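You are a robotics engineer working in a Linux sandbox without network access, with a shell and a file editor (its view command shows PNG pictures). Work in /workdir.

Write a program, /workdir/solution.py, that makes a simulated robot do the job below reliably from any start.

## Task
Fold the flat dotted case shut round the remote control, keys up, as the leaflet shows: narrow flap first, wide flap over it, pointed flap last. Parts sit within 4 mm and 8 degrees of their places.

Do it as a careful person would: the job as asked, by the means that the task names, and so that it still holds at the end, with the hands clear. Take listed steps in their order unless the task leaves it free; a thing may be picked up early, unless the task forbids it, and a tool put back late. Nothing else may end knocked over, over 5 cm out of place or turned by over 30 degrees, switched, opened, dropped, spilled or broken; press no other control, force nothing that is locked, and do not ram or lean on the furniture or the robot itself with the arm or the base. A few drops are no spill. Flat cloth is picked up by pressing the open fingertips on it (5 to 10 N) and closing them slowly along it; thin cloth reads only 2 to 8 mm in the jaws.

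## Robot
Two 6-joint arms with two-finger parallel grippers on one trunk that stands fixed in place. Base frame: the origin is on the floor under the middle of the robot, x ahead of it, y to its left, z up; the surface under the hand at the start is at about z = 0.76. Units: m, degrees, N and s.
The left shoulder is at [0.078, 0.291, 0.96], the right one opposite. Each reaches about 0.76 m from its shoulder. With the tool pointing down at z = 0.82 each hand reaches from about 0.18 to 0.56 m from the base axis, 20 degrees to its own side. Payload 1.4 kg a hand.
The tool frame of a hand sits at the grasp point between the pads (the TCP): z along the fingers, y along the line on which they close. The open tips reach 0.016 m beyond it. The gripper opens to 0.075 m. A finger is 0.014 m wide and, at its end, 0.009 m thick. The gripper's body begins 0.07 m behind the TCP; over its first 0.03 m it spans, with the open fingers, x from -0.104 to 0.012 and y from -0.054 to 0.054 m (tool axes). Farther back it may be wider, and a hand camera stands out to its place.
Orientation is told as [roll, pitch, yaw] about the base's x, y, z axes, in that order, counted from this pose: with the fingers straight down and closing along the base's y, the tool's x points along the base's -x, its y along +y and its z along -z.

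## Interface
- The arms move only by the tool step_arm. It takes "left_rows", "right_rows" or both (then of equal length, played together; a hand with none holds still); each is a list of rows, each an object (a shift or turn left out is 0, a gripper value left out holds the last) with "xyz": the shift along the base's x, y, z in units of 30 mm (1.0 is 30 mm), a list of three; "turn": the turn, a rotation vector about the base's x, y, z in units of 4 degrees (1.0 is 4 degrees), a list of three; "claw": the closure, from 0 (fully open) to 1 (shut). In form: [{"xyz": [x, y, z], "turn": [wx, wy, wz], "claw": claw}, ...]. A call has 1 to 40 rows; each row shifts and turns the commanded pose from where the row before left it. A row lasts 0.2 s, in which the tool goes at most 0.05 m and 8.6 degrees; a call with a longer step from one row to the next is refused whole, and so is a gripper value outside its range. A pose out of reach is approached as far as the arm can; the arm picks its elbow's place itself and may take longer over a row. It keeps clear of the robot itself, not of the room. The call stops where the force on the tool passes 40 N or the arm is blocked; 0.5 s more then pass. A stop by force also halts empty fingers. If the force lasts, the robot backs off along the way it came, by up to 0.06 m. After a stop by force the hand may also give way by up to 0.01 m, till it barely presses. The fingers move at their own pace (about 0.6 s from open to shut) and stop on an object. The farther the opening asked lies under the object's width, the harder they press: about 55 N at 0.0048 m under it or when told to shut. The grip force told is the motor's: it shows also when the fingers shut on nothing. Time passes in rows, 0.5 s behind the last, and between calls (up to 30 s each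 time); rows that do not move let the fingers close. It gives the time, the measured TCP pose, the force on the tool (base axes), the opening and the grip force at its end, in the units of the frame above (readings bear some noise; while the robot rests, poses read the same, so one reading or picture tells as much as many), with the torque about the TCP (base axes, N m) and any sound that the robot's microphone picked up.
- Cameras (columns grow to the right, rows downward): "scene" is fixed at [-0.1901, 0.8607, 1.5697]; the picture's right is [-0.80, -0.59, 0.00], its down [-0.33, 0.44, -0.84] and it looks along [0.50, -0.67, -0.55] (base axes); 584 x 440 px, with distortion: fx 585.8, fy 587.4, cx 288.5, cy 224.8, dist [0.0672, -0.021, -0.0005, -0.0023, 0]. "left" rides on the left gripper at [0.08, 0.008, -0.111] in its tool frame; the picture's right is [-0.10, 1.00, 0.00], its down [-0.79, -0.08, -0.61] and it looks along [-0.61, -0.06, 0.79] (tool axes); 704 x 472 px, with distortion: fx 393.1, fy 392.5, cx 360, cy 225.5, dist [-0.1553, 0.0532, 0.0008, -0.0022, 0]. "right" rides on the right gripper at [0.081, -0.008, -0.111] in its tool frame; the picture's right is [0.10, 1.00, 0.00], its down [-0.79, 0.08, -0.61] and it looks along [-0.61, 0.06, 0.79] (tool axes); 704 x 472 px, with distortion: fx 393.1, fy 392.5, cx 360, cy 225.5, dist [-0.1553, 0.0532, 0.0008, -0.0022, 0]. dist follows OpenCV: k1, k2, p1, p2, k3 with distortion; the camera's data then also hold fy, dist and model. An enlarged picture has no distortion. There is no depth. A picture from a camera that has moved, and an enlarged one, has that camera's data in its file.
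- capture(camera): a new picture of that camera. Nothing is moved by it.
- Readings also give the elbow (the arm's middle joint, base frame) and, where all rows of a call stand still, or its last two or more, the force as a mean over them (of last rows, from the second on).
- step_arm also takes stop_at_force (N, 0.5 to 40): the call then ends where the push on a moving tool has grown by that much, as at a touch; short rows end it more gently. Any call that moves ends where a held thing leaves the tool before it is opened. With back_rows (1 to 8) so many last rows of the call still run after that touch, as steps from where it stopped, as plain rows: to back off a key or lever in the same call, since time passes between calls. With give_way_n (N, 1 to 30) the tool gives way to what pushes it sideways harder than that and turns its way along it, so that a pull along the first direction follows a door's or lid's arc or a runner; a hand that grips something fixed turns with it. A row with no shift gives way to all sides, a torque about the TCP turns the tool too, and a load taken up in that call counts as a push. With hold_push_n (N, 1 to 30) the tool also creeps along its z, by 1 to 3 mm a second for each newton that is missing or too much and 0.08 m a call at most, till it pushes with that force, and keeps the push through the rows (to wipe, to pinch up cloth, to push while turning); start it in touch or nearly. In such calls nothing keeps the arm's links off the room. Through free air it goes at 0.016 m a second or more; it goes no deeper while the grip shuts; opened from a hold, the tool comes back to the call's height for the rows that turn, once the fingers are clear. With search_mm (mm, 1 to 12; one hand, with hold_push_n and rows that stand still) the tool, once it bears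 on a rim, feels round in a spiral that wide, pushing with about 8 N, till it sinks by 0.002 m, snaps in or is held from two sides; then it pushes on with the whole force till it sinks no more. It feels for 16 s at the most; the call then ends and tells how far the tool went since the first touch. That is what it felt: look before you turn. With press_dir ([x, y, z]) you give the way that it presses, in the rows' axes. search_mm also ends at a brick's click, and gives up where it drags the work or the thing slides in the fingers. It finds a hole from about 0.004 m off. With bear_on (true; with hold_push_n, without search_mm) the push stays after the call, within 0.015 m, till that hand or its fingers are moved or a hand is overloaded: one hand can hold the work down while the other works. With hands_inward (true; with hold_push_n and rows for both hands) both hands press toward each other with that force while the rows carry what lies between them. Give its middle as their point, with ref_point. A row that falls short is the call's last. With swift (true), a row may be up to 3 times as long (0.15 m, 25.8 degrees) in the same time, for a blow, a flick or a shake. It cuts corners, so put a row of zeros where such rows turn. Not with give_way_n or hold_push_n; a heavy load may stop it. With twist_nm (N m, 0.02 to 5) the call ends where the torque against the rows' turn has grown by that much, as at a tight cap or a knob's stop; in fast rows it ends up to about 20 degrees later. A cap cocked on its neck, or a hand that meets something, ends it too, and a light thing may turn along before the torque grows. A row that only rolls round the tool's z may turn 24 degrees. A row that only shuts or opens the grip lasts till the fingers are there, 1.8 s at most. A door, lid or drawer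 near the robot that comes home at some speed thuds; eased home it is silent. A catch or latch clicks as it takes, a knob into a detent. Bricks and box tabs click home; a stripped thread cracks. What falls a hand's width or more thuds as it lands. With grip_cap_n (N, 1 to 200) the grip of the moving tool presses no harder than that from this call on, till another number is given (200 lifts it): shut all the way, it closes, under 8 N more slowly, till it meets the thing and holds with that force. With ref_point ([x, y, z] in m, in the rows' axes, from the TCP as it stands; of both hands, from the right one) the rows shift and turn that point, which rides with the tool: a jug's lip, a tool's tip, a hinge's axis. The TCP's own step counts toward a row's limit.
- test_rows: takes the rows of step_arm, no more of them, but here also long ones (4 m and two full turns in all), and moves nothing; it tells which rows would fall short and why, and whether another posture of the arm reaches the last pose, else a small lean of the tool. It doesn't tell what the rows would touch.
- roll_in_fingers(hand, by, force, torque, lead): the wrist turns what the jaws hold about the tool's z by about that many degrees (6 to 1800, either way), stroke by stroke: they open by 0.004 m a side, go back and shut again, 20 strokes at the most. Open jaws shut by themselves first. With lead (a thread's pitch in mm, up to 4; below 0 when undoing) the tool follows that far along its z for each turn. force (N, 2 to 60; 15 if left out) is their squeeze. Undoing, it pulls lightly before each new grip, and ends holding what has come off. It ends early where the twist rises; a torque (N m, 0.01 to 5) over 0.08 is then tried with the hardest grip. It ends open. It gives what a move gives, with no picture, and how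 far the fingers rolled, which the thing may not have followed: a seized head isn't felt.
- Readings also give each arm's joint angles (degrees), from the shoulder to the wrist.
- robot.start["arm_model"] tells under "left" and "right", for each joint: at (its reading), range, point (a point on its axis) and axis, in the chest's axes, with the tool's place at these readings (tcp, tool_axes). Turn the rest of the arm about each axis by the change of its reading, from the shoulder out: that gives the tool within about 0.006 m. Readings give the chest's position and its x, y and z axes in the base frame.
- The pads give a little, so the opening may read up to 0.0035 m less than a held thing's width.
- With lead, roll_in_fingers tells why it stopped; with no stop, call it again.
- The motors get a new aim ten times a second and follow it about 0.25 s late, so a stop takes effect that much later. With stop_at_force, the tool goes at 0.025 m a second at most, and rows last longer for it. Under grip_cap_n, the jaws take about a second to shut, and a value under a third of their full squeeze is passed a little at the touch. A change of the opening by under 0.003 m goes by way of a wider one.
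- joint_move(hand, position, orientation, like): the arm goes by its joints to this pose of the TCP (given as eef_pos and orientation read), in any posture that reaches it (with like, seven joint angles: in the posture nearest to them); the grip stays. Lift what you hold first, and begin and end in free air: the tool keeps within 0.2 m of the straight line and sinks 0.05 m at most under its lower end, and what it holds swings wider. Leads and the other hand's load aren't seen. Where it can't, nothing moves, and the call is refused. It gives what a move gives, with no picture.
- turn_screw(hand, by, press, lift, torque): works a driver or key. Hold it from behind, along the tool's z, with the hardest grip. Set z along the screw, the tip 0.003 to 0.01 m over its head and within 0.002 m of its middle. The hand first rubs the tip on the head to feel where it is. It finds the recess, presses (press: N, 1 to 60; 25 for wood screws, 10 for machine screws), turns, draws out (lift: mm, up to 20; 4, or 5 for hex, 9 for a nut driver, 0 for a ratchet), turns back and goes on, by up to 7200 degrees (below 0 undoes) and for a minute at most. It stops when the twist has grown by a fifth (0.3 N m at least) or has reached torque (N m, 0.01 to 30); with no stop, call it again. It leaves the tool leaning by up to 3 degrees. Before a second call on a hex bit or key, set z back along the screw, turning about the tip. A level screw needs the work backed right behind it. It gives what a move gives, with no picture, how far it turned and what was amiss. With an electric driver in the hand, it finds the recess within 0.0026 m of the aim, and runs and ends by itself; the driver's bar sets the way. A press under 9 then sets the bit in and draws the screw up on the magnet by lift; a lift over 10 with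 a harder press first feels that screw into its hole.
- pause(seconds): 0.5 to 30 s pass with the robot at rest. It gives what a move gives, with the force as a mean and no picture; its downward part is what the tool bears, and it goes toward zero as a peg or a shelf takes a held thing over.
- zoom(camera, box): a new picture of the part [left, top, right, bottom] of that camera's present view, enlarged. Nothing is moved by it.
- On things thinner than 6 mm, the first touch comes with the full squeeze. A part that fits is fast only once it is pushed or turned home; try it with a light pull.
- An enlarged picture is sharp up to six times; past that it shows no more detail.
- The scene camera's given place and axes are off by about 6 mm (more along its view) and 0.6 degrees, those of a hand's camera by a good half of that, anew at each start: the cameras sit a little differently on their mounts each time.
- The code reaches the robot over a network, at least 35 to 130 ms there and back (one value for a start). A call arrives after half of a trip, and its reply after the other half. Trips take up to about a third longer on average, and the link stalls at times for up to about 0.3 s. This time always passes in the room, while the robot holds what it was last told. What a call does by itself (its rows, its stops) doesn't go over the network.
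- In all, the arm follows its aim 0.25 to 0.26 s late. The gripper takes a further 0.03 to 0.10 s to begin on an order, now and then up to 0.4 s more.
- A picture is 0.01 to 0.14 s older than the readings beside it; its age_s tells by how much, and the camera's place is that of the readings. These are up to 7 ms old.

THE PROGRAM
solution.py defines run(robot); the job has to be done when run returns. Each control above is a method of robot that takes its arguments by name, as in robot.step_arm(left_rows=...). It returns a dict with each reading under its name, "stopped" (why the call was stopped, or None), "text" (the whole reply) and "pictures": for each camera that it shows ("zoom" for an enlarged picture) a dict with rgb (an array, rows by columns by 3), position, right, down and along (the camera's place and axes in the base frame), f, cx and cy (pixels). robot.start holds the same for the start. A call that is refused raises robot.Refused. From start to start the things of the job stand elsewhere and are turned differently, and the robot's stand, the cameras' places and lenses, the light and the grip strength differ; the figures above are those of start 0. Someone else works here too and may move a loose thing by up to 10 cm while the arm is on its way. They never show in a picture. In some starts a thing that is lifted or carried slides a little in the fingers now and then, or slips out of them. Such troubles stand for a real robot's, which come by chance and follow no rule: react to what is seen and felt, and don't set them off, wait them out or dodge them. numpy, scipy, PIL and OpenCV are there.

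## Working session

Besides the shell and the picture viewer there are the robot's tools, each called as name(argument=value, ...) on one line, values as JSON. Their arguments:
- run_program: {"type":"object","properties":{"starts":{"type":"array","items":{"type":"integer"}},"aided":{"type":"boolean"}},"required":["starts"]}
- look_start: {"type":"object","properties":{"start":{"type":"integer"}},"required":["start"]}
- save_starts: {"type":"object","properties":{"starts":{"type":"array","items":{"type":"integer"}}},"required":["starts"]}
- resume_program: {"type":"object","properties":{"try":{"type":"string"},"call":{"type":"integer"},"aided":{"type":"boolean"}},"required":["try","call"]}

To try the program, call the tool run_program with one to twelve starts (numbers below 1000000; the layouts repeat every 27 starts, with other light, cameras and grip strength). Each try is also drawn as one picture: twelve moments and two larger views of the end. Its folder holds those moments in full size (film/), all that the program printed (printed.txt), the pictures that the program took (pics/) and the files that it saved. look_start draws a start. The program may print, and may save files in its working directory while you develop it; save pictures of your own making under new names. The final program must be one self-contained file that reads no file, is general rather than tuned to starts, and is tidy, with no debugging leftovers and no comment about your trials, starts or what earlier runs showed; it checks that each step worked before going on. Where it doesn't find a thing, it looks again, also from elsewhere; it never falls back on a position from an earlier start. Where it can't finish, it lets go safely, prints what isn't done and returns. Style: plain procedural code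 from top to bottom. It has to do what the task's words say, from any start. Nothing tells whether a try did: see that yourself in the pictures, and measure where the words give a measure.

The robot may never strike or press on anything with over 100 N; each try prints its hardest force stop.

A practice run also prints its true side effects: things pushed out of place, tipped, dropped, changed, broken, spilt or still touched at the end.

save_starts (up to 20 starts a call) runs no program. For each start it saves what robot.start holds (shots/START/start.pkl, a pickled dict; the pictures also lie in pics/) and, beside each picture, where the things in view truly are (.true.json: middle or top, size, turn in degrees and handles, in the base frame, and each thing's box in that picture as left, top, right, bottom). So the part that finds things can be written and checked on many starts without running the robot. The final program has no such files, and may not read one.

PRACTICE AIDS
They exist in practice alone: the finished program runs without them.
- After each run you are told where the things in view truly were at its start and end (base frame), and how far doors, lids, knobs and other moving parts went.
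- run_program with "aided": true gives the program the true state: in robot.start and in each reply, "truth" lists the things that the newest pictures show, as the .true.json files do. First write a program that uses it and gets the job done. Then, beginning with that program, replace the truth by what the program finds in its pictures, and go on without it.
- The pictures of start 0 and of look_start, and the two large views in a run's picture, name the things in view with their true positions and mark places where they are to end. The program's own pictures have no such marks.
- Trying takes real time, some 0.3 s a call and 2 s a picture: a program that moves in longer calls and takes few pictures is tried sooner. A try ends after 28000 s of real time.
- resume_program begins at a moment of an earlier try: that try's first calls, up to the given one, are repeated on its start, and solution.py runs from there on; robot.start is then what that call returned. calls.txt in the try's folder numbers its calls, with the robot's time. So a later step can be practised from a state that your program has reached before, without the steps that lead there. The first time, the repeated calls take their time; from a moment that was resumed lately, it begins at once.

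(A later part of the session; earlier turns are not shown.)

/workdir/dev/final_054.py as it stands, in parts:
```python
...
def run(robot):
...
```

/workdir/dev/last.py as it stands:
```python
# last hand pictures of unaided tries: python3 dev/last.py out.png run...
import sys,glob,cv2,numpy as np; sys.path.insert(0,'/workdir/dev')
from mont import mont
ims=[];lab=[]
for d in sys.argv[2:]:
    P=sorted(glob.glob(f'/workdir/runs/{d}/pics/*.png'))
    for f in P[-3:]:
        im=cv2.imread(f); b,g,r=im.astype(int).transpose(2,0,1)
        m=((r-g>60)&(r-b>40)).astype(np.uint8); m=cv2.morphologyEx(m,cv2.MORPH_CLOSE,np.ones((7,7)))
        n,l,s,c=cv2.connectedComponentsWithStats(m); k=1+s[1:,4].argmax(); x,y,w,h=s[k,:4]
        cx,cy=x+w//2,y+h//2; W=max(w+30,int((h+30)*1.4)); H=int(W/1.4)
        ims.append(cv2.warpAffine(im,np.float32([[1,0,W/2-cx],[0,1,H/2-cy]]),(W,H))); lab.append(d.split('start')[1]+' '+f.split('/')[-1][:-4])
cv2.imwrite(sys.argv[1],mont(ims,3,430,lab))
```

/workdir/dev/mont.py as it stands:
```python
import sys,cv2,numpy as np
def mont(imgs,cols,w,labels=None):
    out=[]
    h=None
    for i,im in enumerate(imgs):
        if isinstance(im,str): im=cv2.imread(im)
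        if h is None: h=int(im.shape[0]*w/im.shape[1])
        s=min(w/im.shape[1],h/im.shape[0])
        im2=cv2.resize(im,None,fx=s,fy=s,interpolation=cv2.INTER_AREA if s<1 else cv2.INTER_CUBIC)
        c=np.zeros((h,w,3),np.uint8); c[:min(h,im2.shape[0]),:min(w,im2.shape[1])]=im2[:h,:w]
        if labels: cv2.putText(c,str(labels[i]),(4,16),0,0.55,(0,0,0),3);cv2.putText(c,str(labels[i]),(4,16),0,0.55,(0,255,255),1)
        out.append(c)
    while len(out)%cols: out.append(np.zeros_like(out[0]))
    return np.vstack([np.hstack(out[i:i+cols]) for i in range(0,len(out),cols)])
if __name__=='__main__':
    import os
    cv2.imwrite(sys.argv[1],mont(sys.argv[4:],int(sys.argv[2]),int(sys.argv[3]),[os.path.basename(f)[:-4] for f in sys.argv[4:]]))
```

run_program(starts=[2173,2181,2182,2183,2184,2185,2186])

```text
start 2173: the program ran to its end; ended at 872 s after 355 calls; force stops 0; side effects: none; picture: runs/054_start2173/film.png
truly, at the start (base frame, m): red dotted remote case middle [0.455, 0.019, 0.762], turned -155.0 degrees; remote control middle [0.482, -0.3, 0.769], turned 119.0 degrees; remote case pointed flap middle [0.323, -0.042, 0.78], turned to 14.0 degrees (shut 90.0, open 0.0); remote case head end middle [0.357, -0.026, 0.765], turned to 13.5 degrees (shut 90.0, open 0.0); remote case wide flap middle [0.488, -0.052, 0.78], turned to 13.9 degrees (shut 90.0, open 0.0); remote case wide side middle [0.472, -0.018, 0.765], turned to 12.7 degrees (shut 90.0, open 0.0); yellow striped lining middle [0.135, -0.402, 0.78]; pressing board middle [0.135, -0.397, 0.768], turned -134.0 degrees; red dotted remote cover middle [0.396, -0.536, 0.831]; remote case narrow side middle [0.439, 0.054, 0.764], turned to 13.1 degrees (shut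 90.0, open 0.0); remote case narrow flap middle [0.426, 0.082, 0.777], turned to 13.9 degrees (shut 90.0, open 0.0); remote case short end middle [0.552, 0.064, 0.765], turned to 14.0 degrees (shut 90.0, open 0.0)
truly, at the end (base frame, m): red dotted remote case middle [0.401, -0.088, 0.762], turned 48.0 degrees; foot pressure screw middle [0.371, -0.568, 1.018], turned to 120.0 degrees (shut 0.0, open 240.0); needle bar middle [0.359, -0.556, 0.955], slid to 0.0 (shut -0.001, open 0.028); take-up lever middle [0.38, -0.572, 0.987], slid to 0.0 (shut -0.001, open 0.04); presser foot middle [0.369, -0.567, 0.896], slid to 0.0022 (shut 0.0, open 0.011); thread tension nut middle [0.411, -0.566, 0.912], turned to 120.0 degrees (shut 0.0, open 240.0); yellow striped lining middle [0.135, -0.402, 0.78]; pressing board middle [0.135, -0.397, 0.768], turned -134.0 degrees; red dotted remote cover middle [0.396, -0.536, 0.831]; red thread spool middle [0.206, -0.715, 1.033], turned -135.0 degrees; sewing machine middle [0.259, -0.679, 0.913], turned to -0.0 degrees (shut 0.0, open 48.0); remote case short end middle [0.339, -0.157, 0.776], turned to 90.6 degrees (shut 90.0, open 0.0); winder spindle shaft middle [0.156, -0.763, 1.036], turned to -0.0 degrees (shut 0.0, open 360.0); remote case wide flap middle [0.402, -0.088, 0.789], turned to 89.0 degrees (shut 90.0, open 0.0)
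truly, parts that move: remote case pointed flap turns from 90 (shut) to 0 (open) degrees: 14 at the start, 12.7 to 89.7 on the way, 89.7 at the end; remote case head end turns from 90 (shut) to 0 (open) degrees: 13.5 at the start, 8.4 to 91.2 on the way, 90.9 at the end; remote case wide flap turns from 90 (shut) to 0 (open) degrees: 13.9 at the start, 10.7 to 89.1 on the way, 89 at the end; remote case wide side turns from 90 (shut) to 0 (open) degrees: 12.7 at the start, 0 to 94.8 on the way, 91.4 at the end; remote case narrow side turns from 90 (shut) to 0 (open) degrees: 13.1 at the start, 11.6 to 89.6 on the way, 89.6 at the end; remote case narrow flap turns from 90 (shut) to 0 (open) degrees: 13.9 at the start, 13.5 to 96.9 on the way, 94.2 at the end; remote case short end turns from 90 (shut) to 0 (open) degrees: 14 at the start, 14 to 91.2 on the way, 90.6 at the end; sewing machine turns from 0 (shut) to 48 (open) degrees: -0 at the start, -0 to -0 on the way, -0 at the end
The case is shut. As last seen, the folds are off by up to 3 degrees and the remote by 1.3 mm.

start 2181: the program ran to its end; ended at 913 s after 407 calls; force stops 0; side effects: none; picture: runs/054_start2181/film.png
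truly, at the start (base frame, m): red dotted remote case middle [0.512, -0.004, 0.762], turned -132.0 degrees; remote control middle [0.445, -0.23, 0.769], turned -164.0 degrees; remote case pointed flap middle [0.414, -0.111, 0.781], turned to 14.0 degrees (shut 90.0, open 0.0); remote case head end middle [0.439, -0.084, 0.765], turned to 13.9 degrees (shut 90.0, open 0.0); remote case narrow flap middle [0.46, 0.043, 0.778], turned to 14.0 degrees (shut 90.0, open 0.0); yellow striped lining middle [0.137, -0.399, 0.78]; remote case narrow side middle [0.483, 0.022, 0.765], turned to 13.8 degrees (shut 90.0, open 0.0); pressing board middle [0.137, -0.393, 0.768], turned -135.0 degrees; red dotted remote cover middle [0.396, -0.536, 0.831]; presser foot middle [0.369, -0.567, 0.896], slid to 0.0022 (shut 0.0, open 0.011); thread tension nut middle [0.411, -0.566, 0.912], turned to 120.0 degrees (shut 0.0, open 240.0); remote case wide flap middle [0.569, -0.056, 0.781], turned to 14.0 degrees (shut 90.0, open 0.0); remote case wide side middle [0.541, -0.031, 0.765], turned to 13.7 degrees (shut 90.0, open 0.0); remote case short end middle [0.583, 0.075, 0.765], turned to 14.0 degrees (shut 90.0, open 0.0)
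truly, at the end (base frame, m): red dotted remote case middle [0.458, 0.022, 0.762], turned -146.0 degrees; foot pressure screw middle [0.371, -0.568, 1.018], turned to 120.0 degrees (shut 0.0, open 240.0); needle bar middle [0.359, -0.556, 0.955], slid to 0.0 (shut -0.001, open 0.028); take-up lever middle [0.38, -0.572, 0.987], slid to 0.0 (shut -0.001, open 0.04); presser foot middle [0.369, -0.567, 0.896], slid to 0.0022 (shut 0.0, open 0.011); thread tension nut middle [0.411, -0.566, 0.912], turned to 120.0 degrees (shut 0.0, open 240.0); yellow striped lining middle [0.137, -0.399, 0.78]; pressing board middle [0.137, -0.393, 0.768], turned -135.0 degrees; red dotted remote cover middle [0.396, -0.536, 0.831]; red thread spool middle [0.206, -0.715, 1.033], turned -135.0 degrees; sewing machine middle [0.259, -0.679, 0.913], turned to -0.0 degrees (shut 0.0, open 48.0); stitch length lever middle [0.161, -0.686, 0.908], slid to 0.027 (shut 0.0, open 0.041)
truly, parts that move: remote case pointed flap turns from 90 (shut) to 0 (open) degrees: 14 at the start, 12.4 to 90.2 on the way, 90.2 at the end; remote case head end turns from 90 (shut) to 0 (open) degrees: 13.9 at the start, 5.1 to 91.2 on the way, 90.4 at the end; remote case narrow flap turns from 90 (shut) to 0 (open) degrees: 14 at the start, 13.5 to 96.1 on the way, 95.4 at the end; remote case narrow side turns from 90 (shut) to 0 (open) degrees: 13.8 at the start, 0 to 88.4 on the way, 88.4 at the end; presser foot slides from 0 (shut) to 11 (open) mm: 2.2 at the start, 2.2 to 2.2 on the way, 2.2 at the end; thread tension nut turns from 0 (shut) to 240 (open) degrees: 120 at the start, 120 to 120 on the way, 120 at the end; remote case wide flap turns from 90 (shut) to 0 (open) degrees: 14 at the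 start, 11.7 to 90 on the way, 89.6 at the end; remote case wide side turns from 90 (shut) to 0 (open) degrees: 13.7 at the start, -0.1 to 91 on the way, 90.8 at the end
The case is shut. As last seen, the folds are off by up to 3 degrees and the remote by 1.7 mm.

start 2182: the program ran to its end; ended at 950 s after 429 calls; force stops 0; side effects: none; picture: runs/054_start2182/film.png
truly, at the start (base frame, m): red dotted remote case middle [0.478, 0.055, 0.762], turned 29.0 degrees; remote control middle [0.607, -0.2, 0.769], turned 132.0 degrees; remote case wide flap middle [0.44, 0.123, 0.78], turned to 13.9 degrees (shut 90.0, open 0.0); remote case short end middle [0.385, 0.003, 0.765], turned to 14.0 degrees (shut 90.0, open 0.0); needle bar middle [0.394, -0.45, 0.955], slid to 0.0 (shut -0.001, open 0.028); remote case wide side middle [0.459, 0.09, 0.765], turned to 12.7 degrees (shut 90.0, open 0.0); presser foot middle [0.404, -0.461, 0.896], slid to 0.0022 (shut 0.0, open 0.011); yellow striped lining middle [0.167, -0.299, 0.78]; red dotted remote cover middle [0.432, -0.43, 0.831]; thread tension nut middle [0.447, -0.46, 0.912], turned to 120.0 degrees (shut 0.0, open 240.0); pressing board middle [0.166, -0.293, 0.768], turned -135.0 degrees; remote case narrow side middle [0.497, 0.022, 0.764], turned to 13.1 degrees (shut 90.0, open 0.0); remote case narrow flap middle [0.512, -0.006, 0.777], turned to 13.9 degrees (shut 90.0, open 0.0); remote case head end middle [0.573, 0.108, 0.765], turned to 13.5 degrees (shut 90.0, open 0.0); remote case pointed flap middle [0.605, 0.126, 0.78], turned to 14.0 degrees (shut 90.0, open 0.0); sewing machine middle [0.294, -0.573, 0.913], turned to -0.0 degrees (shut 0.0, open 48.0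)
truly, at the end (base frame, m): foot pressure screw middle [0.406, -0.462, 1.018], turned to 120.0 degrees (shut 0.0, open 240.0); needle bar middle [0.394, -0.45, 0.955], slid to 0.0 (shut -0.001, open 0.028); red thread spool middle [0.241, -0.609, 1.033], turned -135.0 degrees; presser foot middle [0.404, -0.461, 0.896], slid to 0.0022 (shut 0.0, open 0.011); bobbin winder middle [0.187, -0.635, 1.026], slid to -0.0 (shut 0.0, open 0.006); sewing machine middle [0.294, -0.573, 0.913], turned to -0.0 degrees (shut 0.0, open 48.0); stitch length lever middle [0.196, -0.58, 0.908], slid to 0.027 (shut 0.0, open 0.041); winder spindle shaft middle [0.191, -0.657, 1.036], turned to -0.0 degrees (shut 0.0, open 360.0); red dotted remote cover middle [0.432, -0.43, 0.831]; yellow striped lining middle [0.167, -0.299, 0.78]; hand wheel middle [0.174, -0.674, 0.978], turned to 0.0 degrees (shut 0.0, open 360.0); bed latch middle [0.159, -0.553, 0.83], turned to 0.0 degrees (shut 0.0, open 90.0); pressing board middle [0.166, -0.293, 0.768], turned -135.0 degrees; sewing machine base middle [0.304, -0.552, 0.792], turned -135.0 degrees
truly, parts that move: remote case wide flap turns from 90 (shut) to 0 (open) degrees: 13.9 at the start, 8.6 to 89.4 on the way, 89.4 at the end; remote case short end turns from 90 (shut) to 0 (open) degrees: 14 at the start, 10.3 to 91.2 on the way, 90.6 at the end; needle bar slides from -1 (shut) to 28 (open) mm: 0 at the start, 0 to 0 on the way, 0 at the end; remote case wide side turns from 90 (shut) to 0 (open) degrees: 12.7 at the start, -0.3 to 91.7 on the way, 91.1 at the end; presser foot slides from 0 (shut) to 11 (open) mm: 2.2 at the start, 2.2 to 2.2 on the way, 2.2 at the end; thread tension nut turns from 0 (shut) to 240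 (open) degrees: 120 at the start, 120 to 120 on the way, 120 at the end; remote case narrow side turns from 90 (shut) to 0 (open) degrees: 13.1 at the start, 0 to 95.2 on the way, 94.4 at the end; remote case narrow flap turns from 90 (shut) to 0 (open) degrees: 13.9 at the start, 13.5 to 89.6 on the way, 89.3 at the end
The case is shut. As last seen, the folds are off by up to 4 degrees and the remote by 1.0 mm.

start 2183: the program ran to its end; ended at 713 s after 302 calls; force stops 0; side effects: none; picture: runs/054_start2183/film.png
truly, at the start (base frame, m): red dotted remote case middle [0.462, 0.016, 0.762], turned -120.0 degrees; remote control middle [0.442, -0.286, 0.769], turned -177.0 degrees; remote case narrow flap middle [0.402, 0.051, 0.777], turned to 13.9 degrees (shut 90.0, open 0.0); remote case narrow side middle [0.429, 0.035, 0.764], turned to 13.1 degrees (shut 90.0, open 0.0); remote case head end middle [0.408, -0.078, 0.765], turned to 13.5 degrees (shut 90.0, open 0.0); remote case short end middle [0.516, 0.108, 0.765], turned to 14.0 degrees (shut 90.0, open 0.0); remote case pointed flap middle [0.389, -0.11, 0.78], turned to 14.0 degrees (shut 90.0, open 0.0); remote case wide side middle [0.497, -0.005, 0.765], turned to 12.7 degrees (shut 90.0, open 0.0); remote case wide flap middle [0.53, -0.024, 0.78], turned to 13.9 degrees (shut 90.0, open 0.0); red dotted remote cover middle [0.361, -0.572, 0.831]; pressing board middle [0.069, -0.458, 0.768], turned -135.0 degrees
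truly, at the end (base frame, m): red dotted remote case middle [0.426, -0.013, 0.762], turned -132.0 degrees; foot pressure screw middle [0.335, -0.603, 1.018], turned to 120.0 degrees (shut 0.0, open 240.0); needle bar middle [0.323, -0.592, 0.955], slid to 0.0 (shut -0.001, open 0.028); take-up lever middle [0.345, -0.607, 0.987], slid to 0.0 (shut -0.001, open 0.04); presser foot middle [0.334, -0.602, 0.896], slid to 0.0022 (shut 0.0, open 0.011); thread tension nut middle [0.376, -0.601, 0.912], turned to 120.0 degrees (shut 0.0, open 240.0); red dotted remote cover middle [0.361, -0.572, 0.831]; sewing machine middle [0.223, -0.714, 0.913], turned to -0.0 degrees (shut 0.0, open 48.0)
truly, parts that move: remote case narrow flap turns from 90 (shut) to 0 (open) degrees: 13.9 at the start, 13.8 to 95.6 on the way, 95.6 at the end; remote case narrow side turns from 90 (shut) to 0 (open) degrees: 13.1 at the start, 8.4 to 87.8 on the way, 85.4 at the end; remote case head end turns from 90 (shut) to 0 (open) degrees: 13.5 at the start, 7.6 to 91.2 on the way, 91.2 at the end; remote case short end turns from 90 (shut) to 0 (open) degrees: 14 at the start, 13.3 to 91.2 on the way, 90.6 at the end; remote case pointed flap turns from 90 (shut) to 0 (open) degrees: 14 at the start, 12.7 to 89.5 on the way, 89.4 at the end; remote case wide side turns from 90 (shut) to 0 (open) degrees: 12.7 at the start, -0.1 to 94.8 on the way, 92.2 at the end; remote case wide flap turns from 90 (shut) to 0 (open) degrees: 13.9 at the start, 11.2 to 88.3 on the way, 88.3 at the end; sewing machine turns from 0 (shut) to 48 (open) degrees: -0 at the start, -0 to -0 on the way, -0 at the end
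The case is shut. As last seen, the folds are off by up to 1 degrees and the remote by 2.1 mm.

start 2184: the program ran to its end; ended at 795 s after 310 calls; force stops 0; side effects: none; picture: runs/054_start2184/film.png
truly, at the start (base frame, m): red dotted remote case middle [0.49, 0.018, 0.762], turned 58.0 degrees; remote control middle [0.427, -0.319, 0.769], turned -112.0 degrees; needle bar middle [0.323, -0.592, 0.955], slid to 0.0 (shut -0.001, open 0.028); presser foot middle [0.334, -0.602, 0.896], slid to 0.0022 (shut 0.0, open 0.011); thread tension nut middle [0.376, -0.601, 0.912], turned to 120.0 degrees (shut 0.0, open 240.0); presser foot lever middle [0.363, -0.635, 0.924], turned to -0.0 degrees (shut 0.0, open 70.0); sewing machine middle [0.223, -0.714, 0.913], turned to -0.0 degrees (shut 0.0, open 48.0); red dotted remote cover middle [0.361, -0.572, 0.831]; yellow striped lining middle [0.096, -0.441, 0.78]; pressing board middle [0.095, -0.435, 0.768], turned -135.0 degrees; bed latch middle [0.088, -0.695, 0.83], turned to 0.0 degrees (shut 0.0, open 90.0); sewing machine base middle [0.233, -0.693, 0.792], turned -135.0 degrees; accessory box lid middle [0.084, -0.832, 0.827], turned to -0.0 degrees (shut 0.0, open 125.0); remote case wide flap middle [0.423, 0.059, 0.78], turned to 13.9 degrees (shut 90.0, open 0.0); remote case pointed flap middle [0.567, 0.141, 0.78], turned to 14.0 degrees (shut 90.0, open 0.0)
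truly, at the end (base frame, m): foot pressure screw middle [0.335, -0.603, 1.018], turned to 120.0 degrees (shut 0.0, open 240.0); needle bar middle [0.323, -0.592, 0.955], slid to 0.0 (shut -0.001, open 0.028); take-up lever middle [0.345, -0.607, 0.987], slid to 0.0 (shut -0.001, open 0.04); presser foot middle [0.334, -0.602, 0.896], slid to 0.0022 (shut 0.0, open 0.011); thread tension nut middle [0.376, -0.601, 0.912], turned to 120.0 degrees (shut 0.0, open 240.0); presser foot lever middle [0.363, -0.635, 0.924], turned to -0.0 degrees (shut 0.0, open 70.0); yellow striped lining middle [0.096, -0.441, 0.78]; pressing board middle [0.095, -0.435, 0.768], turned -135.0 degrees; red dotted remote cover middle [0.361, -0.572, 0.831]; remote case short end middle [0.309, -0.126, 0.776], turned to 90.6 degrees (shut 90.0, open 0.0); sewing machine middle [0.223, -0.714, 0.913], turned to -0.0 degrees (shut 0.0, open 48.0); stitch length lever middle [0.126, -0.721, 0.908], slid to 0.027 (shut 0.0, open 0.041)
truly, parts that move: needle bar slides from -1 (shut) to 28 (open) mm: 0 at the start, 0 to 0 on the way, 0 at the end; presser foot slides from 0 (shut) to 11 (open) mm: 2.2 at the start, 2.2 to 2.2 on the way, 2.2 at the end; thread tension nut turns from 0 (shut) to 240 (open) degrees: 120 at the start, 120 to 120 on the way, 120 at the end; presser foot lever turns from 0 (shut) to 70 (open) degrees: -0 at the start, -0 to -0 on the way, -0 at the end; sewing machine turns from 0 (shut) to 48 (open) degrees: -0 at the start, -0 to -0 on the way, -0 at the end; bed latch turns from 0 (shut) to 90 (open) degrees: 0 at the start, 0 to 0 on the way, 0 at the end; accessory box lid turns from 0 (shut) to 125 (open) degrees: -0 at the start, -0 to -0 on the way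, -0 at the end; remote case wide flap turns from 90 (shut) to 0 (open) degrees: 13.9 at the start, 6.7 to 90.2 on the way, 90.1 at the end
The case is shut. As last seen, the folds are off by up to 2 degrees and the remote by 2.4 mm.

start 2185: the program ran to its end; ended at 823 s after 355 calls; force stops 0; side effects: none; picture: runs/054_start2185/film.png
truly, at the start (base frame, m): red dotted remote case middle [0.484, -0.003, 0.762], turned 56.0 degrees; remote control middle [0.561, -0.341, 0.769], turned -118.0 degrees; needle bar middle [0.359, -0.556, 0.955], slid to 0.0 (shut -0.001, open 0.028); foot pressure screw middle [0.371, -0.568, 1.018], turned to 120.0 degrees (shut 0.0, open 240.0); presser foot middle [0.369, -0.567, 0.896], slid to 0.0022 (shut 0.0, open 0.011); sewing machine middle [0.259, -0.679, 0.913], turned to -0.0 degrees (shut 0.0, open 48.0); stitch length lever middle [0.161, -0.686, 0.908], slid to 0.027 (shut 0.0, open 0.041); red dotted remote cover middle [0.396, -0.536, 0.831]; bobbin winder middle [0.152, -0.741, 1.026], slid to -0.0 (shut 0.0, open 0.006); bed latch middle [0.124, -0.659, 0.83], turned to 0.0 degrees (shut 0.0, open 90.0); yellow striped lining middle [0.131, -0.405, 0.78]; pressing board middle [0.131, -0.4, 0.768], turned -135.0 degrees; sewing machine base middle [0.268, -0.658, 0.792], turned -135.0 degrees; hand wheel middle [0.139, -0.78, 0.978], turned to 0.0 degrees (shut 0.0, open 360.0); accessory box lid middle [0.12, -0.796, 0.827], turned to -0.0 degrees (shut 0.0, open 125.0); remote case wide flap middle [0.419, 0.041, 0.78], turned to 13.9 degrees (shut 90.0, open 0.0)
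truly, at the end (base frame, m): foot pressure screw middle [0.371, -0.568, 1.018], turned to 120.0 degrees (shut 0.0, open 240.0); needle bar middle [0.359, -0.556, 0.955], slid to 0.0 (shut -0.001, open 0.028); presser foot middle [0.369, -0.567, 0.896], slid to 0.0022 (shut 0.0, open 0.011); thread tension nut middle [0.411, -0.566, 0.912], turned to 120.0 degrees (shut 0.0, open 240.0); yellow striped lining middle [0.131, -0.405, 0.78]; red thread spool middle [0.206, -0.715, 1.033], turned -135.0 degrees; pressing board middle [0.131, -0.4, 0.768], turned -135.0 degrees; red dotted remote cover middle [0.396, -0.536, 0.831]; sewing machine middle [0.259, -0.679, 0.913], turned to -0.0 degrees (shut 0.0, open 48.0); stitch length lever middle [0.161, -0.686, 0.908], slid to 0.027 (shut 0.0, open 0.041); bobbin winder middle [0.152, -0.741, 1.026], slid to -0.0 (shut 0.0, open 0.006); remote case short end middle [0.314, -0.137, 0.776], turned to 90.6 degrees (shut 90.0, open 0.0); bed latch middle [0.124, -0.659, 0.83], turned to 0.0 degrees (shut 0.0, open 90.0)
truly, parts that move: needle bar slides from -1 (shut) to 28 (open) mm: 0 at the start, 0 to 0 on the way, 0 at the end; foot pressure screw turns from 0 (shut) to 240 (open) degrees: 120 at the start, 120 to 120 on the way, 120 at the end; presser foot slides from 0 (shut) to 11 (open) mm: 2.2 at the start, 2.2 to 2.2 on the way, 2.2 at the end; sewing machine turns from 0 (shut) to 48 (open) degrees: -0 at the start, -0 to -0 on the way, -0 at the end; stitch length lever slides from 0 (shut) to 41 (open) mm: 27 at the start, 27 to 27 on the way, 27 at the end; bobbin winder slides from 0 (shut) to 6 (open) mm: -0 at the start, -0 to -0 on the way, -0 at the end; bed latch turns from 0 (shut) to 90 (open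) degrees: 0 at the start, 0 to 0 on the way, 0 at the end; hand wheel turns from 0 (shut) to 360 (open) degrees: 0 at the start, 0 to 0 on the way, 0 at the end
The case is shut. As last seen, the folds are off by up to 5 degrees and the remote by 0.6 mm.

start 2186: the program ran to its end; ended at 1021 s after 432 calls; force stops 0; side effects: none; picture: runs/054_start2186/film.png
truly, at the start (base frame, m): red dotted remote case middle [0.419, 0.127, 0.762], turned -63.0 degrees; remote control middle [0.632, -0.13, 0.769], turned 179.0 degrees; yellow striped lining middle [0.481, -0.501, 0.78]; pressing board middle [0.476, -0.497, 0.768], turned -91.0 degrees; remote case short end middle [0.37, 0.221, 0.765], turned to 14.0 degrees (shut 90.0, open 0.0); remote case wide flap middle [0.488, 0.162, 0.781], turned to 14.0 degrees (shut 90.0, open 0.0); remote case wide side middle [0.455, 0.145, 0.765], turned to 13.7 degrees (shut 90.0, open 0.0); remote case narrow flap middle [0.357, 0.095, 0.778], turned to 14.0 degrees (shut 90.0, open 0.0); remote case narrow side middle [0.385, 0.109, 0.765], turned to 13.8 degrees (shut 90.0, open 0.0)
truly, at the end (base frame, m): remote case narrow side middle [0.374, 0.115, 0.773], turned to 89.6 degrees (shut 90.0, open 0.0); remote case wide flap middle [0.392, 0.097, 0.789], turned to 89.8 degrees (shut 90.0, open 0.0); remote case narrow flap middle [0.389, 0.1, 0.784], turned to 94.2 degrees (shut 90.0, open 0.0)
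truly, parts that move: remote case short end turns from 90 (shut) to 0 (open) degrees: 14 at the start, 13.6 to 91.2 on the way, 90.5 at the end; remote case wide flap turns from 90 (shut) to 0 (open) degrees: 14 at the start, 11.9 to 89.9 on the way, 89.8 at the end; remote case wide side turns from 90 (shut) to 0 (open) degrees: 13.7 at the start, -2.9 to 90.8 on the way, 90.7 at the end; remote case narrow flap turns from 90 (shut) to 0 (open) degrees: 14 at the start, 13.7 to 100.7 on the way, 94.2 at the end; remote case narrow side turns from 90 (shut) to 0 (open) degrees: 13.8 at the start, 7.1 to 100.4 on the way, 89.6 at the end; remote case head end turns from 90 (shut) to 0 (open) degrees: 13.9 at the start, 0 to 91.2 on the way, 91.2 at the end; remote case pointed flap turns from 90 (shut) to 0 (open) degrees: 14 at the start, 12.2 to 89.5 on the way, 89.4 at the end; thread tension nut turns from 0 (shut) to 240 (open) degrees: 120 at the start, 120 to 120 on the way, 120 at the end
The case is shut. As last seen, the folds are off by up to 3 degrees and the remote by 0.2 mm.
```

```bash
cd /workdir; cat > /tmp/r.py <<'E'
import glob,pickle,sys,numpy as np
sys.path.insert(0,'/workdir/dev')
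import re,subprocess
out=subprocess.run('for p in 040 041 042 043 051; do /workdir/dev/S $p; done',shell=True,capture_output=True,text=True).stdout
for l in out.split('\n'):
    m=re.search(r'END T.* r (\S+),t\d+ \| E.* r (\S+)',l)
    if m: print(m.group(1),'|',m.group(2),end=' ;  ')
E
python3 /tmp/r.py; python3 dev/last.py /tmp/m.png 053_start2179 054_start2181 054_start2182 054_start2184 054_start2185; python3 -c "
import cv2; im=cv2.imread('/tmp/m.png'); cv2.imwrite('/tmp/m.png',cv2.resize(im,None,fx=0.75,fy=0.75,interpolation=cv2.INTER_AREA))"
```

```text
-3,1,4,0 | -3.0,0.7,3.1,0.0 ;  0,-1,4,0 | -0.3,-0.2,3.0,0.3 ;  3,1,4,0 | 3.3,0.9,3.2,-0.0 ;  -2,1,4,0 | -2.7,0.3,3.1,0.5 ;  -1,-1,4,0 | -1.0,-1.1,3.3,0.8 ;  2,1,4,1 | 0.2,1.2,3.3,0.2 ;  0,-1,4,0 | 0.0,-0.4,3.1,-0.2 ;  0,0,4,-1 | -0.6,-0.3,3.2,-0.0 ;  -2,-0,4,0 | -2.8,-0.5,3.2,-0.1 ;  -1,1,4,0 | -2.0,0.4,3.0,0.9 ;  -2,-1,4,0 | -3.4,-0.2,3.1,0.3 ;  -1,2,4,0 | -1.0,0.6,3.2,0.2 ;  -2,1,4,0 | -1.9,0.2,3.1,-0.9 ;  2,1,4,0 | 2.2,-0.1,3.0,0.2 ;  -2,-1,4,1 | -1.7,-0.8,3.0,0.5 ;  0,0,4,1 | -0.9,1.1,3.2,0.1 ;  3,2,4,-1 | 1.5,1.9,3.0,-0.1 ;  1,0,4,1 | 0.7,-0.5,3.1,0.3 ;  1,1,4,0 | 1.0,-0.9,3.0,-0.2 ;  1,1,4,0 | 1.2,1.3,3.2,-0.4 ;  1,0,4,0 | 0.9,-0.3,3.0,0.0 ;  2,-1,4,-1 | 2.4,-0.7,3.2,-0.1 ;  -1,1,4,-1 | -0.5,-0.3,3.3,-0.5 ;  1,0,4,0 | 1.9,-0.2,3.0,-0.1 ;  -1,-1,4,0 | -0.7,-0.8,3.1,-0.4 ;  0,-1,4,0 | -0.8,-1.0,3.2,0.0 ;  1,-1,4,-1 | 1.8,-0.5,3.0,-0.4 ;  -1,-2,4,-1 | -1.8,-1.6,3.0,-0.4 ;  1,1,4,0 | 0.5,1.2,3.1,-0.1 ;  1,0,4,0 | 0.2,0.2,3.1,0.3 ;  
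```

View /tmp/m.png

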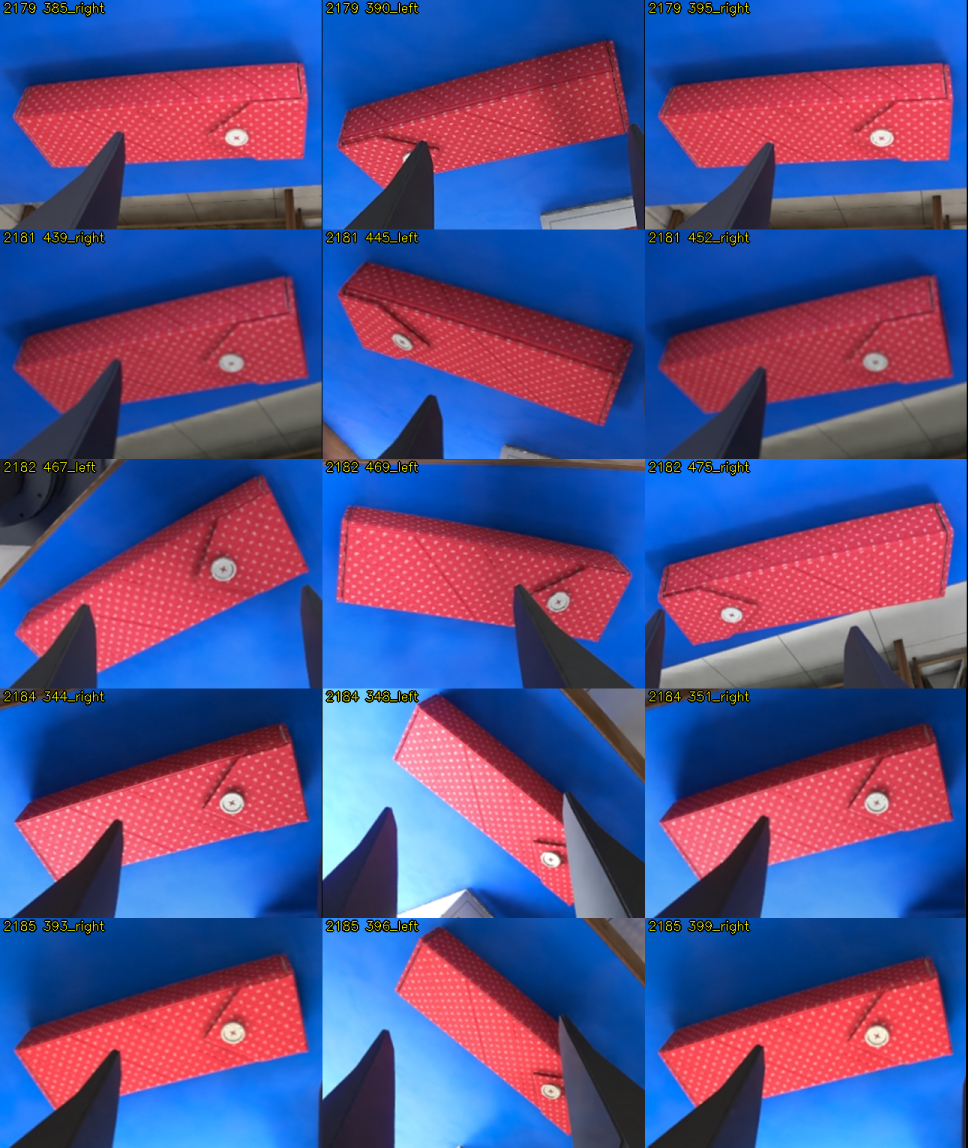

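run_program(starts=[2187,2191,2197,2201,2203,2204,2205])

```text
start 2187: the program ran to its end; ended at 877 s after 381 calls; force stops 0; side effects: none; picture: runs/055_start2187/film.png
truly, at the start (base frame, m): red dotted remote case middle [0.418, 0.068, 0.762], turned 90.0 degrees; remote control middle [0.658, -0.079, 0.769], turned 167.0 degrees; remote case wide flap middle [0.34, 0.067, 0.78], turned to 13.9 degrees (shut 90.0, open 0.0); remote case pointed flap middle [0.417, 0.213, 0.78], turned to 14.0 degrees (shut 90.0, open 0.0); remote case wide side middle [0.378, 0.068, 0.765], turned to 12.7 degrees (shut 90.0, open 0.0); remote case head end middle [0.417, 0.176, 0.765], turned to 13.5 degrees (shut 90.0, open 0.0); yellow striped lining middle [0.429, -0.427, 0.78]; pressing board middle [0.424, -0.423, 0.768], turned -89.0 degrees; remote case narrow side middle [0.457, 0.068, 0.764], turned to 13.1 degrees (shut 90.0, open 0.0); remote case narrow flap middle [0.488, 0.069, 0.777], turned to 13.9 degrees (shut 90.0, open 0.0); remote case short end middle [0.419, -0.039, 0.765], turned to 14.0 degrees (shut 90.0, open 0.0); leaflet middle [0.605, 0.258, 0.893], turned -88.0 degrees; needle bar middle [0.697, -0.39, 0.955], slid to 0.0 (shut -0.001, open 0.028)
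truly, at the end (base frame, m): yellow striped lining middle [0.429, -0.427, 0.78]; pressing board middle [0.424, -0.423, 0.768], turned -89.0 degrees; remote case pointed flap middle [0.41, 0.112, 0.793], turned to 89.4 degrees (shut 90.0, open 0.0)
truly, parts that move: remote case wide flap turns from 90 (shut) to 0 (open) degrees: 13.9 at the start, 10.1 to 90.3 on the way, 90.2 at the end; remote case pointed flap turns from 90 (shut) to 0 (open) degrees: 14 at the start, 12.7 to 89.5 on the way, 89.4 at the end; remote case wide side turns from 90 (shut) to 0 (open) degrees: 12.7 at the start, -0.1 to 90.2 on the way, 90.2 at the end; remote case head end turns from 90 (shut) to 0 (open) degrees: 13.5 at the start, 1.8 to 91.2 on the way, 91.1 at the end; remote case narrow side turns from 90 (shut) to 0 (open) degrees: 13.1 at the start, -0.1 to 90.3 on the way, 90.3 at the end; remote case narrow flap turns from 90 (shut) to 0 (open) degrees: 13.9 at the start, 13.5 to 94.6 on the way, 93.5 at the end; remote case short end turns from 90 (shut) to 0 (open) degrees: 14 at the start, 11.8 to 91.2 on the way, 90.6 at the end; needle bar slides from -1 (shut) to 28 (open) mm: 0 at the start, 0 to 0 on the way, 0 at the end
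The case is shut. As last seen, the folds are off by up to 2 degrees and the remote by 1.7 mm.

start 2191: the program ran to its end; ended at 728 s after 297 calls; force stops 0; side effects: none; picture: runs/055_start2191/film.png
truly, at the start (base frame, m): red dotted remote case middle [0.312, 0.081, 0.762], turned -116.0 degrees; remote control middle [0.551, -0.135, 0.769], turned 65.0 degrees; remote case narrow flap middle [0.249, 0.112, 0.778], turned to 14.0 degrees (shut 90.0, open 0.0); remote case narrow side middle [0.277, 0.098, 0.765], turned to 13.8 degrees (shut 90.0, open 0.0); remote case wide flap middle [0.382, 0.047, 0.781], turned to 14.0 degrees (shut 90.0, open 0.0); remote case wide side middle [0.348, 0.064, 0.765], turned to 13.7 degrees (shut 90.0, open 0.0); remote case short end middle [0.358, 0.177, 0.765], turned to 14.0 degrees (shut 90.0, open 0.0); remote case head end middle [0.264, -0.016, 0.765], turned to 13.9 degrees (shut 90.0, open 0.0); remote case pointed flap middle [0.248, -0.049, 0.781], turned to 14.0 degrees (shut 90.0, open 0.0); yellow striped lining middle [0.38, -0.48, 0.78]; pressing board middle [0.376, -0.476, 0.768], turned -90.0 degrees; leaflet middle [0.627, 0.232, 0.893], turned -92.0 degrees; needle bar middle [0.647, -0.44, 0.955], slid to 0.0 (shut -0.001, open 0.028); bed latch middle [0.553, -0.679, 0.83], turned to 0.0 degrees (shut 0.0, open 90.0); stitch length lever middle [0.598, -0.671, 0.908], slid to 0.027 (shut 0.0, open 0.041); presser foot middle [0.661, -0.44, 0.896], slid to 0.0022 (shut 0.0, open 0.011)
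truly, at the end (base frame, m): red dotted remote case middle [0.36, 0.069, 0.762], turned -37.0 degrees; yellow striped lining middle [0.38, -0.48, 0.78]; pressing board middle [0.376, -0.476, 0.768], turned -90.0 degrees; remote case short end middle [0.286, 0.125, 0.776], turned to 90.6 degrees (shut 90.0, open 0.0)
truly, parts that move: remote case narrow flap turns from 90 (shut) to 0 (open) degrees: 14 at the start, 13.8 to 95.9 on the way, 95 at the end; remote case narrow side turns from 90 (shut) to 0 (open) degrees: 13.8 at the start, 13.1 to 88.8 on the way, 88.8 at the end; remote case wide flap turns from 90 (shut) to 0 (open) degrees: 14 at the start, 11.7 to 90 on the way, 89.8 at the end; remote case wide side turns from 90 (shut) to 0 (open) degrees: 13.7 at the start, 0.4 to 90.8 on the way, 90.7 at the end; remote case short end turns from 90 (shut) to 0 (open) degrees: 14 at the start, 13.7 to 91.2 on the way, 90.6 at the end; remote case head end turns from 90 (shut) to 0 (open) degrees: 13.9 at the start, 8.3 to 91.2 on the way, 90.9 at the end; remote case pointed flap turns from 90 (shut) to 0 (open) degrees: 14 at the start, 12.9 to 89.7 on the way, 89.7 at the end; needle bar slides from -1 (shut) to 28 (open) mm: 0 at the start, 0 to 0 on the way, 0 at the end
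The case is shut. As last seen, the folds are off by up to 4 degrees and the remote by 2.1 mm.

start 2197: the program ran to its end; ended at 805 s after 360 calls; force stops 0; side effects: none; picture: runs/055_start2197/film.png
truly, at the start (base frame, m): red dotted remote case middle [0.554, 0.15, 0.762], turned -127.0 degrees; remote control middle [0.516, -0.173, 0.769], turned -150.0 degrees; needle bar middle [0.394, -0.45, 0.955], slid to 0.0 (shut -0.001, open 0.028); foot pressure screw middle [0.406, -0.462, 1.018], turned to 120.0 degrees (shut 0.0, open 240.0); presser foot middle [0.404, -0.461, 0.896], slid to 0.0022 (shut 0.0, open 0.011); thread tension nut middle [0.447, -0.46, 0.912], turned to 120.0 degrees (shut 0.0, open 240.0); presser foot lever middle [0.434, -0.494, 0.924], turned to -0.0 degrees (shut 0.0, open 70.0); sewing machine middle [0.294, -0.573, 0.913], turned to -0.0 degrees (shut 0.0, open 48.0); red dotted remote cover middle [0.432, -0.43, 0.831]; stitch length lever middle [0.196, -0.58, 0.908], slid to 0.027 (shut 0.0, open 0.041); remote case narrow flap middle [0.499, 0.191, 0.778], turned to 14.0 degrees (shut 90.0, open 0.0); yellow striped lining middle [0.167, -0.299, 0.78]; sewing machine base middle [0.304, -0.552, 0.792], turned -135.0 degrees; pressing board middle [0.166, -0.293, 0.768], turned -135.0 degrees; remote case narrow side middle [0.523, 0.172, 0.765], turned to 13.8 degrees (shut 90.0, open 0.0); remote case pointed flap middle [0.467, 0.033, 0.781], turned to 14.0 degrees (shut 90.0, open 0.0)
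truly, at the end (base frame, m): foot pressure screw middle [0.406, -0.462, 1.018], turned to 120.0 degrees (shut 0.0, open 240.0); needle bar middle [0.394, -0.45, 0.955], slid to 0.0 (shut -0.001, open 0.028); presser foot middle [0.404, -0.461, 0.896], slid to 0.0022 (shut 0.0, open 0.011); presser foot lever middle [0.434, -0.494, 0.924], turned to -0.0 degrees (shut 0.0, open 70.0); sewing machine middle [0.294, -0.573, 0.913], turned to -0.0 degrees (shut 0.0, open 48.0); thread tension nut middle [0.447, -0.46, 0.912], turned to 120.0 degrees (shut 0.0, open 240.0); stitch length lever middle [0.196, -0.58, 0.908], slid to 0.027 (shut 0.0, open 0.041); yellow striped lining middle [0.167, -0.299, 0.78]; red dotted remote cover middle [0.432, -0.43, 0.831]; hand wheel middle [0.174, -0.674, 0.978], turned to 0.0 degrees (shut 0.0, open 360.0); pressing board middle [0.166, -0.293, 0.768], turned -135.0 degrees; bed latch middle [0.159, -0.553, 0.83], turned to 0.0 degrees (shut 0.0, open 90.0); clutch knob middle [0.164, -0.684, 0.978], turned to 0.0 degrees (shut 0.0, open 70.0); sewing machine base middle [0.304, -0.552, 0.792], turned -135.0 degrees
truly, parts that move: needle bar slides from -1 (shut) to 28 (open) mm: 0 at the start, 0 to 0 on the way, 0 at the end; foot pressure screw turns from 0 (shut) to 240 (open) degrees: 120 at the start, 120 to 120 on the way, 120 at the end; presser foot slides from 0 (shut) to 11 (open) mm: 2.2 at the start, 2.2 to 2.2 on the way, 2.2 at the end; thread tension nut turns from 0 (shut) to 240 (open) degrees: 120 at the start, 120 to 120 on the way, 120 at the end; presser foot lever turns from 0 (shut) to 70 (open) degrees: -0 at the start, -0 to -0 on the way, -0 at the end; sewing machine turns from 0 (shut) to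 48 (open) degrees: -0 at the start, -0 to -0 on the way, -0 at the end; stitch length lever slides from 0 (shut) to 41 (open) mm: 27 at the start, 27 to 27 on the way, 27 at the end; remote case narrow flap turns from 90 (shut) to 0 (open) degrees: 14 at the start, 13.7 to 93.6 on the way, 92.4 at the end
The case is shut. As last seen, the folds are off by up to 3 degrees and the remote by 1.2 mm.

start 2201: the program ran to its end; ended at 934 s after 377 calls; force stops 0; side effects: none; picture: runs/055_start2201/film.png
truly, at the start (base frame, m): red dotted remote case middle [0.429, 0.155, 0.762], turned 99.0 degrees; remote control middle [0.634, -0.141, 0.769], turned 137.0 degrees; remote case wide flap middle [0.352, 0.143, 0.78], turned to 13.9 degrees (shut 90.0, open 0.0); remote case wide side middle [0.389, 0.149, 0.765], turned to 12.7 degrees (shut 90.0, open 0.0); remote case head end middle [0.412, 0.262, 0.765], turned to 13.5 degrees (shut 90.0, open 0.0); remote case short end middle [0.446, 0.05, 0.765], turned to 14.0 degrees (shut 90.0, open 0.0); remote case narrow side middle [0.467, 0.161, 0.764], turned to 13.1 degrees (shut 90.0, open 0.0); remote case pointed flap middle [0.406, 0.299, 0.78], turned to 14.0 degrees (shut 90.0, open 0.0); yellow striped lining middle [0.479, -0.494, 0.78]; remote case narrow flap middle [0.498, 0.166, 0.777], turned to 13.9 degrees (shut 90.0, open 0.0); pressing board middle [0.475, -0.49, 0.768], turned -90.0 degrees; leaflet middle [0.636, 0.198, 0.893], turned -87.0 degrees
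truly, at the end (base frame, m): 
truly, parts that move: remote case wide flap turns from 90 (shut) to 0 (open) degrees: 13.9 at the start, 6.6 to 89.2 on the way, 89.1 at the end; remote case wide side turns from 90 (shut) to 0 (open) degrees: 12.7 at the start, 0 to 92.8 on the way, 91.3 at the end; remote case head end turns from 90 (shut) to 0 (open) degrees: 13.5 at the start, 6.9 to 91.3 on the way, 91.1 at the end; remote case short end turns from 90 (shut) to 0 (open) degrees: 14 at the start, 13.5 to 90.5 on the way, 90.2 at the end; remote case narrow side turns from 90 (shut) to 0 (open) degrees: 13.1 at the start, -0.1 to 89 on the way, 89 at the end; remote case pointed flap turns from 90 (shut) to 0 (open) degrees: 14 at the start, 12.2 to 89.5 on the way, 89.5 at the end; remote case narrow flap turns from 90 (shut) to 0 (open) degrees: 13.9 at the start, 12.8 to 94.8 on the way, 94.8 at the end; needle bar slides from -1 (shut) to 28 (open) mm: 0 at the start, 0 to 0 on the way, 0 at the end
The case is shut. As last seen, the folds are off by up to 2 degrees and the remote by 1.5 mm.

start 2203: the program ran to its end; ended at 1074 s after 380 calls; force stops 0; side effects: none; picture: runs/055_start2203/film.png
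truly, at the start (base frame, m): red dotted remote case middle [0.377, 0.055, 0.762], turned -10.0 degrees; remote control middle [0.645, -0.074, 0.769], turned 67.0 degrees; remote case wide flap middle [0.391, 0.132, 0.78], turned to 13.9 degrees (shut 90.0, open 0.0); remote case short end middle [0.272, 0.073, 0.765], turned to 14.0 degrees (shut 90.0, open 0.0); remote case wide side middle [0.384, 0.094, 0.765], turned to 12.7 degrees (shut 90.0, open 0.0); remote case narrow side middle [0.37, 0.017, 0.764], turned to 13.1 degrees (shut 90.0, open 0.0); remote case narrow flap middle [0.365, -0.014, 0.777], turned to 13.9 degrees (shut 90.0, open 0.0); yellow striped lining middle [0.43, -0.444, 0.78]; remote case head end middle [0.483, 0.036, 0.765], turned to 13.5 degrees (shut 90.0, open 0.0); pressing board middle [0.425, -0.44, 0.768], turned -90.0 degrees; remote case pointed flap middle [0.52, 0.029, 0.78], turned to 14.0 degrees (shut 90.0, open 0.0); leaflet middle [0.626, 0.275, 0.893], turned -93.0 degrees; bed latch middle [0.603, -0.629, 0.83], turned to 0.0 degrees (shut 0.0, open 90.0); stitch length lever middle [0.648, -0.621, 0.908], slid to 0.027 (shut 0.0, open 0.041); needle bar middle [0.697, -0.39, 0.955], slid to 0.0 (shut -0.001, open 0.028)
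truly, at the end (base frame, m): yellow striped lining middle [0.43, -0.444, 0.78]; pressing board middle [0.425, -0.44, 0.768], turned -90.0 degrees
truly, parts that move: remote case wide flap turns from 90 (shut) to 0 (open) degrees: 13.9 at the start, 12.6 to 89.2 on the way, 89.2 at the end; remote case short end turns from 90 (shut) to 0 (open) degrees: 14 at the start, 12.9 to 91.2 on the way, 90.6 at the end; remote case wide side turns from 90 (shut) to 0 (open) degrees: 12.7 at the start, -0.1 to 99.7 on the way, 91.3 at the end; remote case narrow side turns from 90 (shut) to 0 (open) degrees: 13.1 at the start, 9.5 to 91.7 on the way, 91.6 at the end; remote case narrow flap turns from 90 (shut) to 0 (open) degrees: 13.9 at the start, 13.8 to 94.5 on the way, 92.1 at the end; remote case head end turns from 90 (shut) to 0 (open) degrees: 13.5 at the start, 13.5 to 91.2 on the way, 90.6 at the end; remote case pointed flap turns from 90 (shut) to 0 (open) degrees: 14 at the start, 12.7 to 90 on the way, 90 at the end; bed latch turns from 0 (shut) to 90 (open) degrees: 0 at the start, 0 to 0 on the way, 0 at the end
The case is shut. As last seen, the folds are off by up to 3 degrees and the remote by 1.9 mm.

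start 2204: the program ran to its end; ended at 1038 s after 441 calls; force stops 0; side effects: none; picture: runs/055_start2204/film.png
truly, at the start (base frame, m): red dotted remote case middle [0.397, 0.051, 0.762], turned -137.0 degrees; remote control middle [0.621, -0.111, 0.769], turned 14.0 degrees; remote case narrow flap middle [0.349, 0.101, 0.777], turned to 13.9 degrees (shut 90.0, open 0.0); remote case narrow side middle [0.37, 0.078, 0.764], turned to 13.1 degrees (shut 90.0, open 0.0); remote case pointed flap middle [0.291, -0.05, 0.78], turned to 14.0 degrees (shut 90.0, open 0.0); remote case head end middle [0.318, -0.024, 0.765], turned to 13.5 degrees (shut 90.0, open 0.0); remote case short end middle [0.474, 0.124, 0.765], turned to 14.0 degrees (shut 90.0, open 0.0); remote case wide side middle [0.424, 0.021, 0.765], turned to 12.7 degrees (shut 90.0, open 0.0); remote case wide flap middle [0.45, -0.006, 0.78], turned to 13.9 degrees (shut 90.0, open 0.0); leaflet middle [0.637, 0.254, 0.893], turned -93.0 degrees; yellow striped lining middle [0.43, -0.444, 0.78]; pressing board middle [0.425, -0.44, 0.768], turned -90.0 degrees
truly, at the end (base frame, m): yellow striped lining middle [0.43, -0.444, 0.78]; pressing board middle [0.425, -0.44, 0.768], turned -90.0 degrees; remote case wide side middle [0.384, -0.131, 0.775], turned to 90.7 degrees (shut 90.0, open 0.0); remote case wide flap middle [0.406, -0.114, 0.789], turned to 89.7 degrees (shut 90.0, open 0.0); remote case short end middle [0.461, -0.189, 0.776], turned to 90.5 degrees (shut 90.0, open 0.0)
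truly, parts that move: remote case narrow flap turns from 90 (shut) to 0 (open) degrees: 13.9 at the start, -0.1 to 95.4 on the way, 93.1 at the end; remote case narrow side turns from 90 (shut) to 0 (open) degrees: 13.1 at the start, -0.1 to 90.7 on the way, 90.7 at the end; remote case pointed flap turns from 90 (shut) to 0 (open) degrees: 14 at the start, 12 to 89.5 on the way, 89.5 at the end; remote case head end turns from 90 (shut) to 0 (open) degrees: 13.5 at the start, -0.1 to 91.2 on the way, 91.1 at the end; remote case short end turns from 90 (shut) to 0 (open) degrees: 14 at the start, 13.3 to 91.2 on the way, 90.5 at the end; remote case wide side turns from 90 (shut) to 0 (open) degrees: 12.7 at the start, -3 to 91.2 on the way, 90.7 at the end; remote case wide flap turns from 90 (shut) to 0 (open) degrees: 13.9 at the start, 6.7 to 89.8 on the way, 89.7 at the end; needle bar slides from -1 (shut) to 28 (open) mm: 0 at the start, 0 to 0 on the way, 0 at the end
The case is shut. As last seen, the folds are off by up to 2 degrees and the remote by 0.2 mm.

start 2205: the program ran to its end; ended at 770 s after 318 calls; force stops 0; side effects: none; picture: runs/055_start2205/film.png
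truly, at the start (base frame, m): red dotted remote case middle [0.453, 0.07, 0.762], turned -70.0 degrees; remote control middle [0.563, -0.105, 0.769], turned -93.0 degrees; remote case narrow flap middle [0.388, 0.046, 0.778], turned to 14.0 degrees (shut 90.0, open 0.0); remote case short end middle [0.416, 0.17, 0.765], turned to 14.0 degrees (shut 90.0, open 0.0); remote case narrow side middle [0.417, 0.057, 0.765], turned to 13.8 degrees (shut 90.0, open 0.0); remote case wide side middle [0.491, 0.084, 0.765], turned to 13.7 degrees (shut 90.0, open 0.0); remote case pointed flap middle [0.503, -0.066, 0.781], turned to 14.0 degrees (shut 90.0, open 0.0); remote case wide flap middle [0.526, 0.097, 0.781], turned to 14.0 degrees (shut 90.0, open 0.0); remote case head end middle [0.49, -0.032, 0.765], turned to 13.9 degrees (shut 90.0, open 0.0); leaflet middle [0.674, 0.233, 0.893], turned -91.0 degrees
truly, at the end (base frame, m): red dotted remote case middle [0.418, 0.067, 0.762], turned -136.0 degrees
truly, parts that move: remote case narrow flap turns from 90 (shut) to 0 (open) degrees: 14 at the start, 13.7 to 94.1 on the way, 94.1 at the end; remote case short end turns from 90 (shut) to 0 (open) degrees: 14 at the start, 13.7 to 91.2 on the way, 90.6 at the end; remote case narrow side turns from 90 (shut) to 0 (open) degrees: 13.8 at the start, 2.6 to 89.5 on the way, 89.5 at the end; remote case wide side turns from 90 (shut) to 0 (open) degrees: 13.7 at the start, -1.5 to 90.3 on the way, 90.3 at the end; remote case pointed flap turns from 90 (shut) to 0 (open) degrees: 14 at the start, 12.7 to 89.9 on the way, 89.9 at the end; remote case wide flap turns from 90 (shut) to 0 (open) degrees: 14 at the start, 11.2 to 91 on the way, 90.1 at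 the end; remote case head end turns from 90 (shut) to 0 (open) degrees: 13.9 at the start, 6.6 to 91.2 on the way, 90.7 at the end; needle bar slides from -1 (shut) to 28 (open) mm: 0 at the start, 0 to 0 on the way, 0 at the end
The case is shut. As last seen, the folds are off by up to 3 degrees and the remote by 0.4 mm.
```

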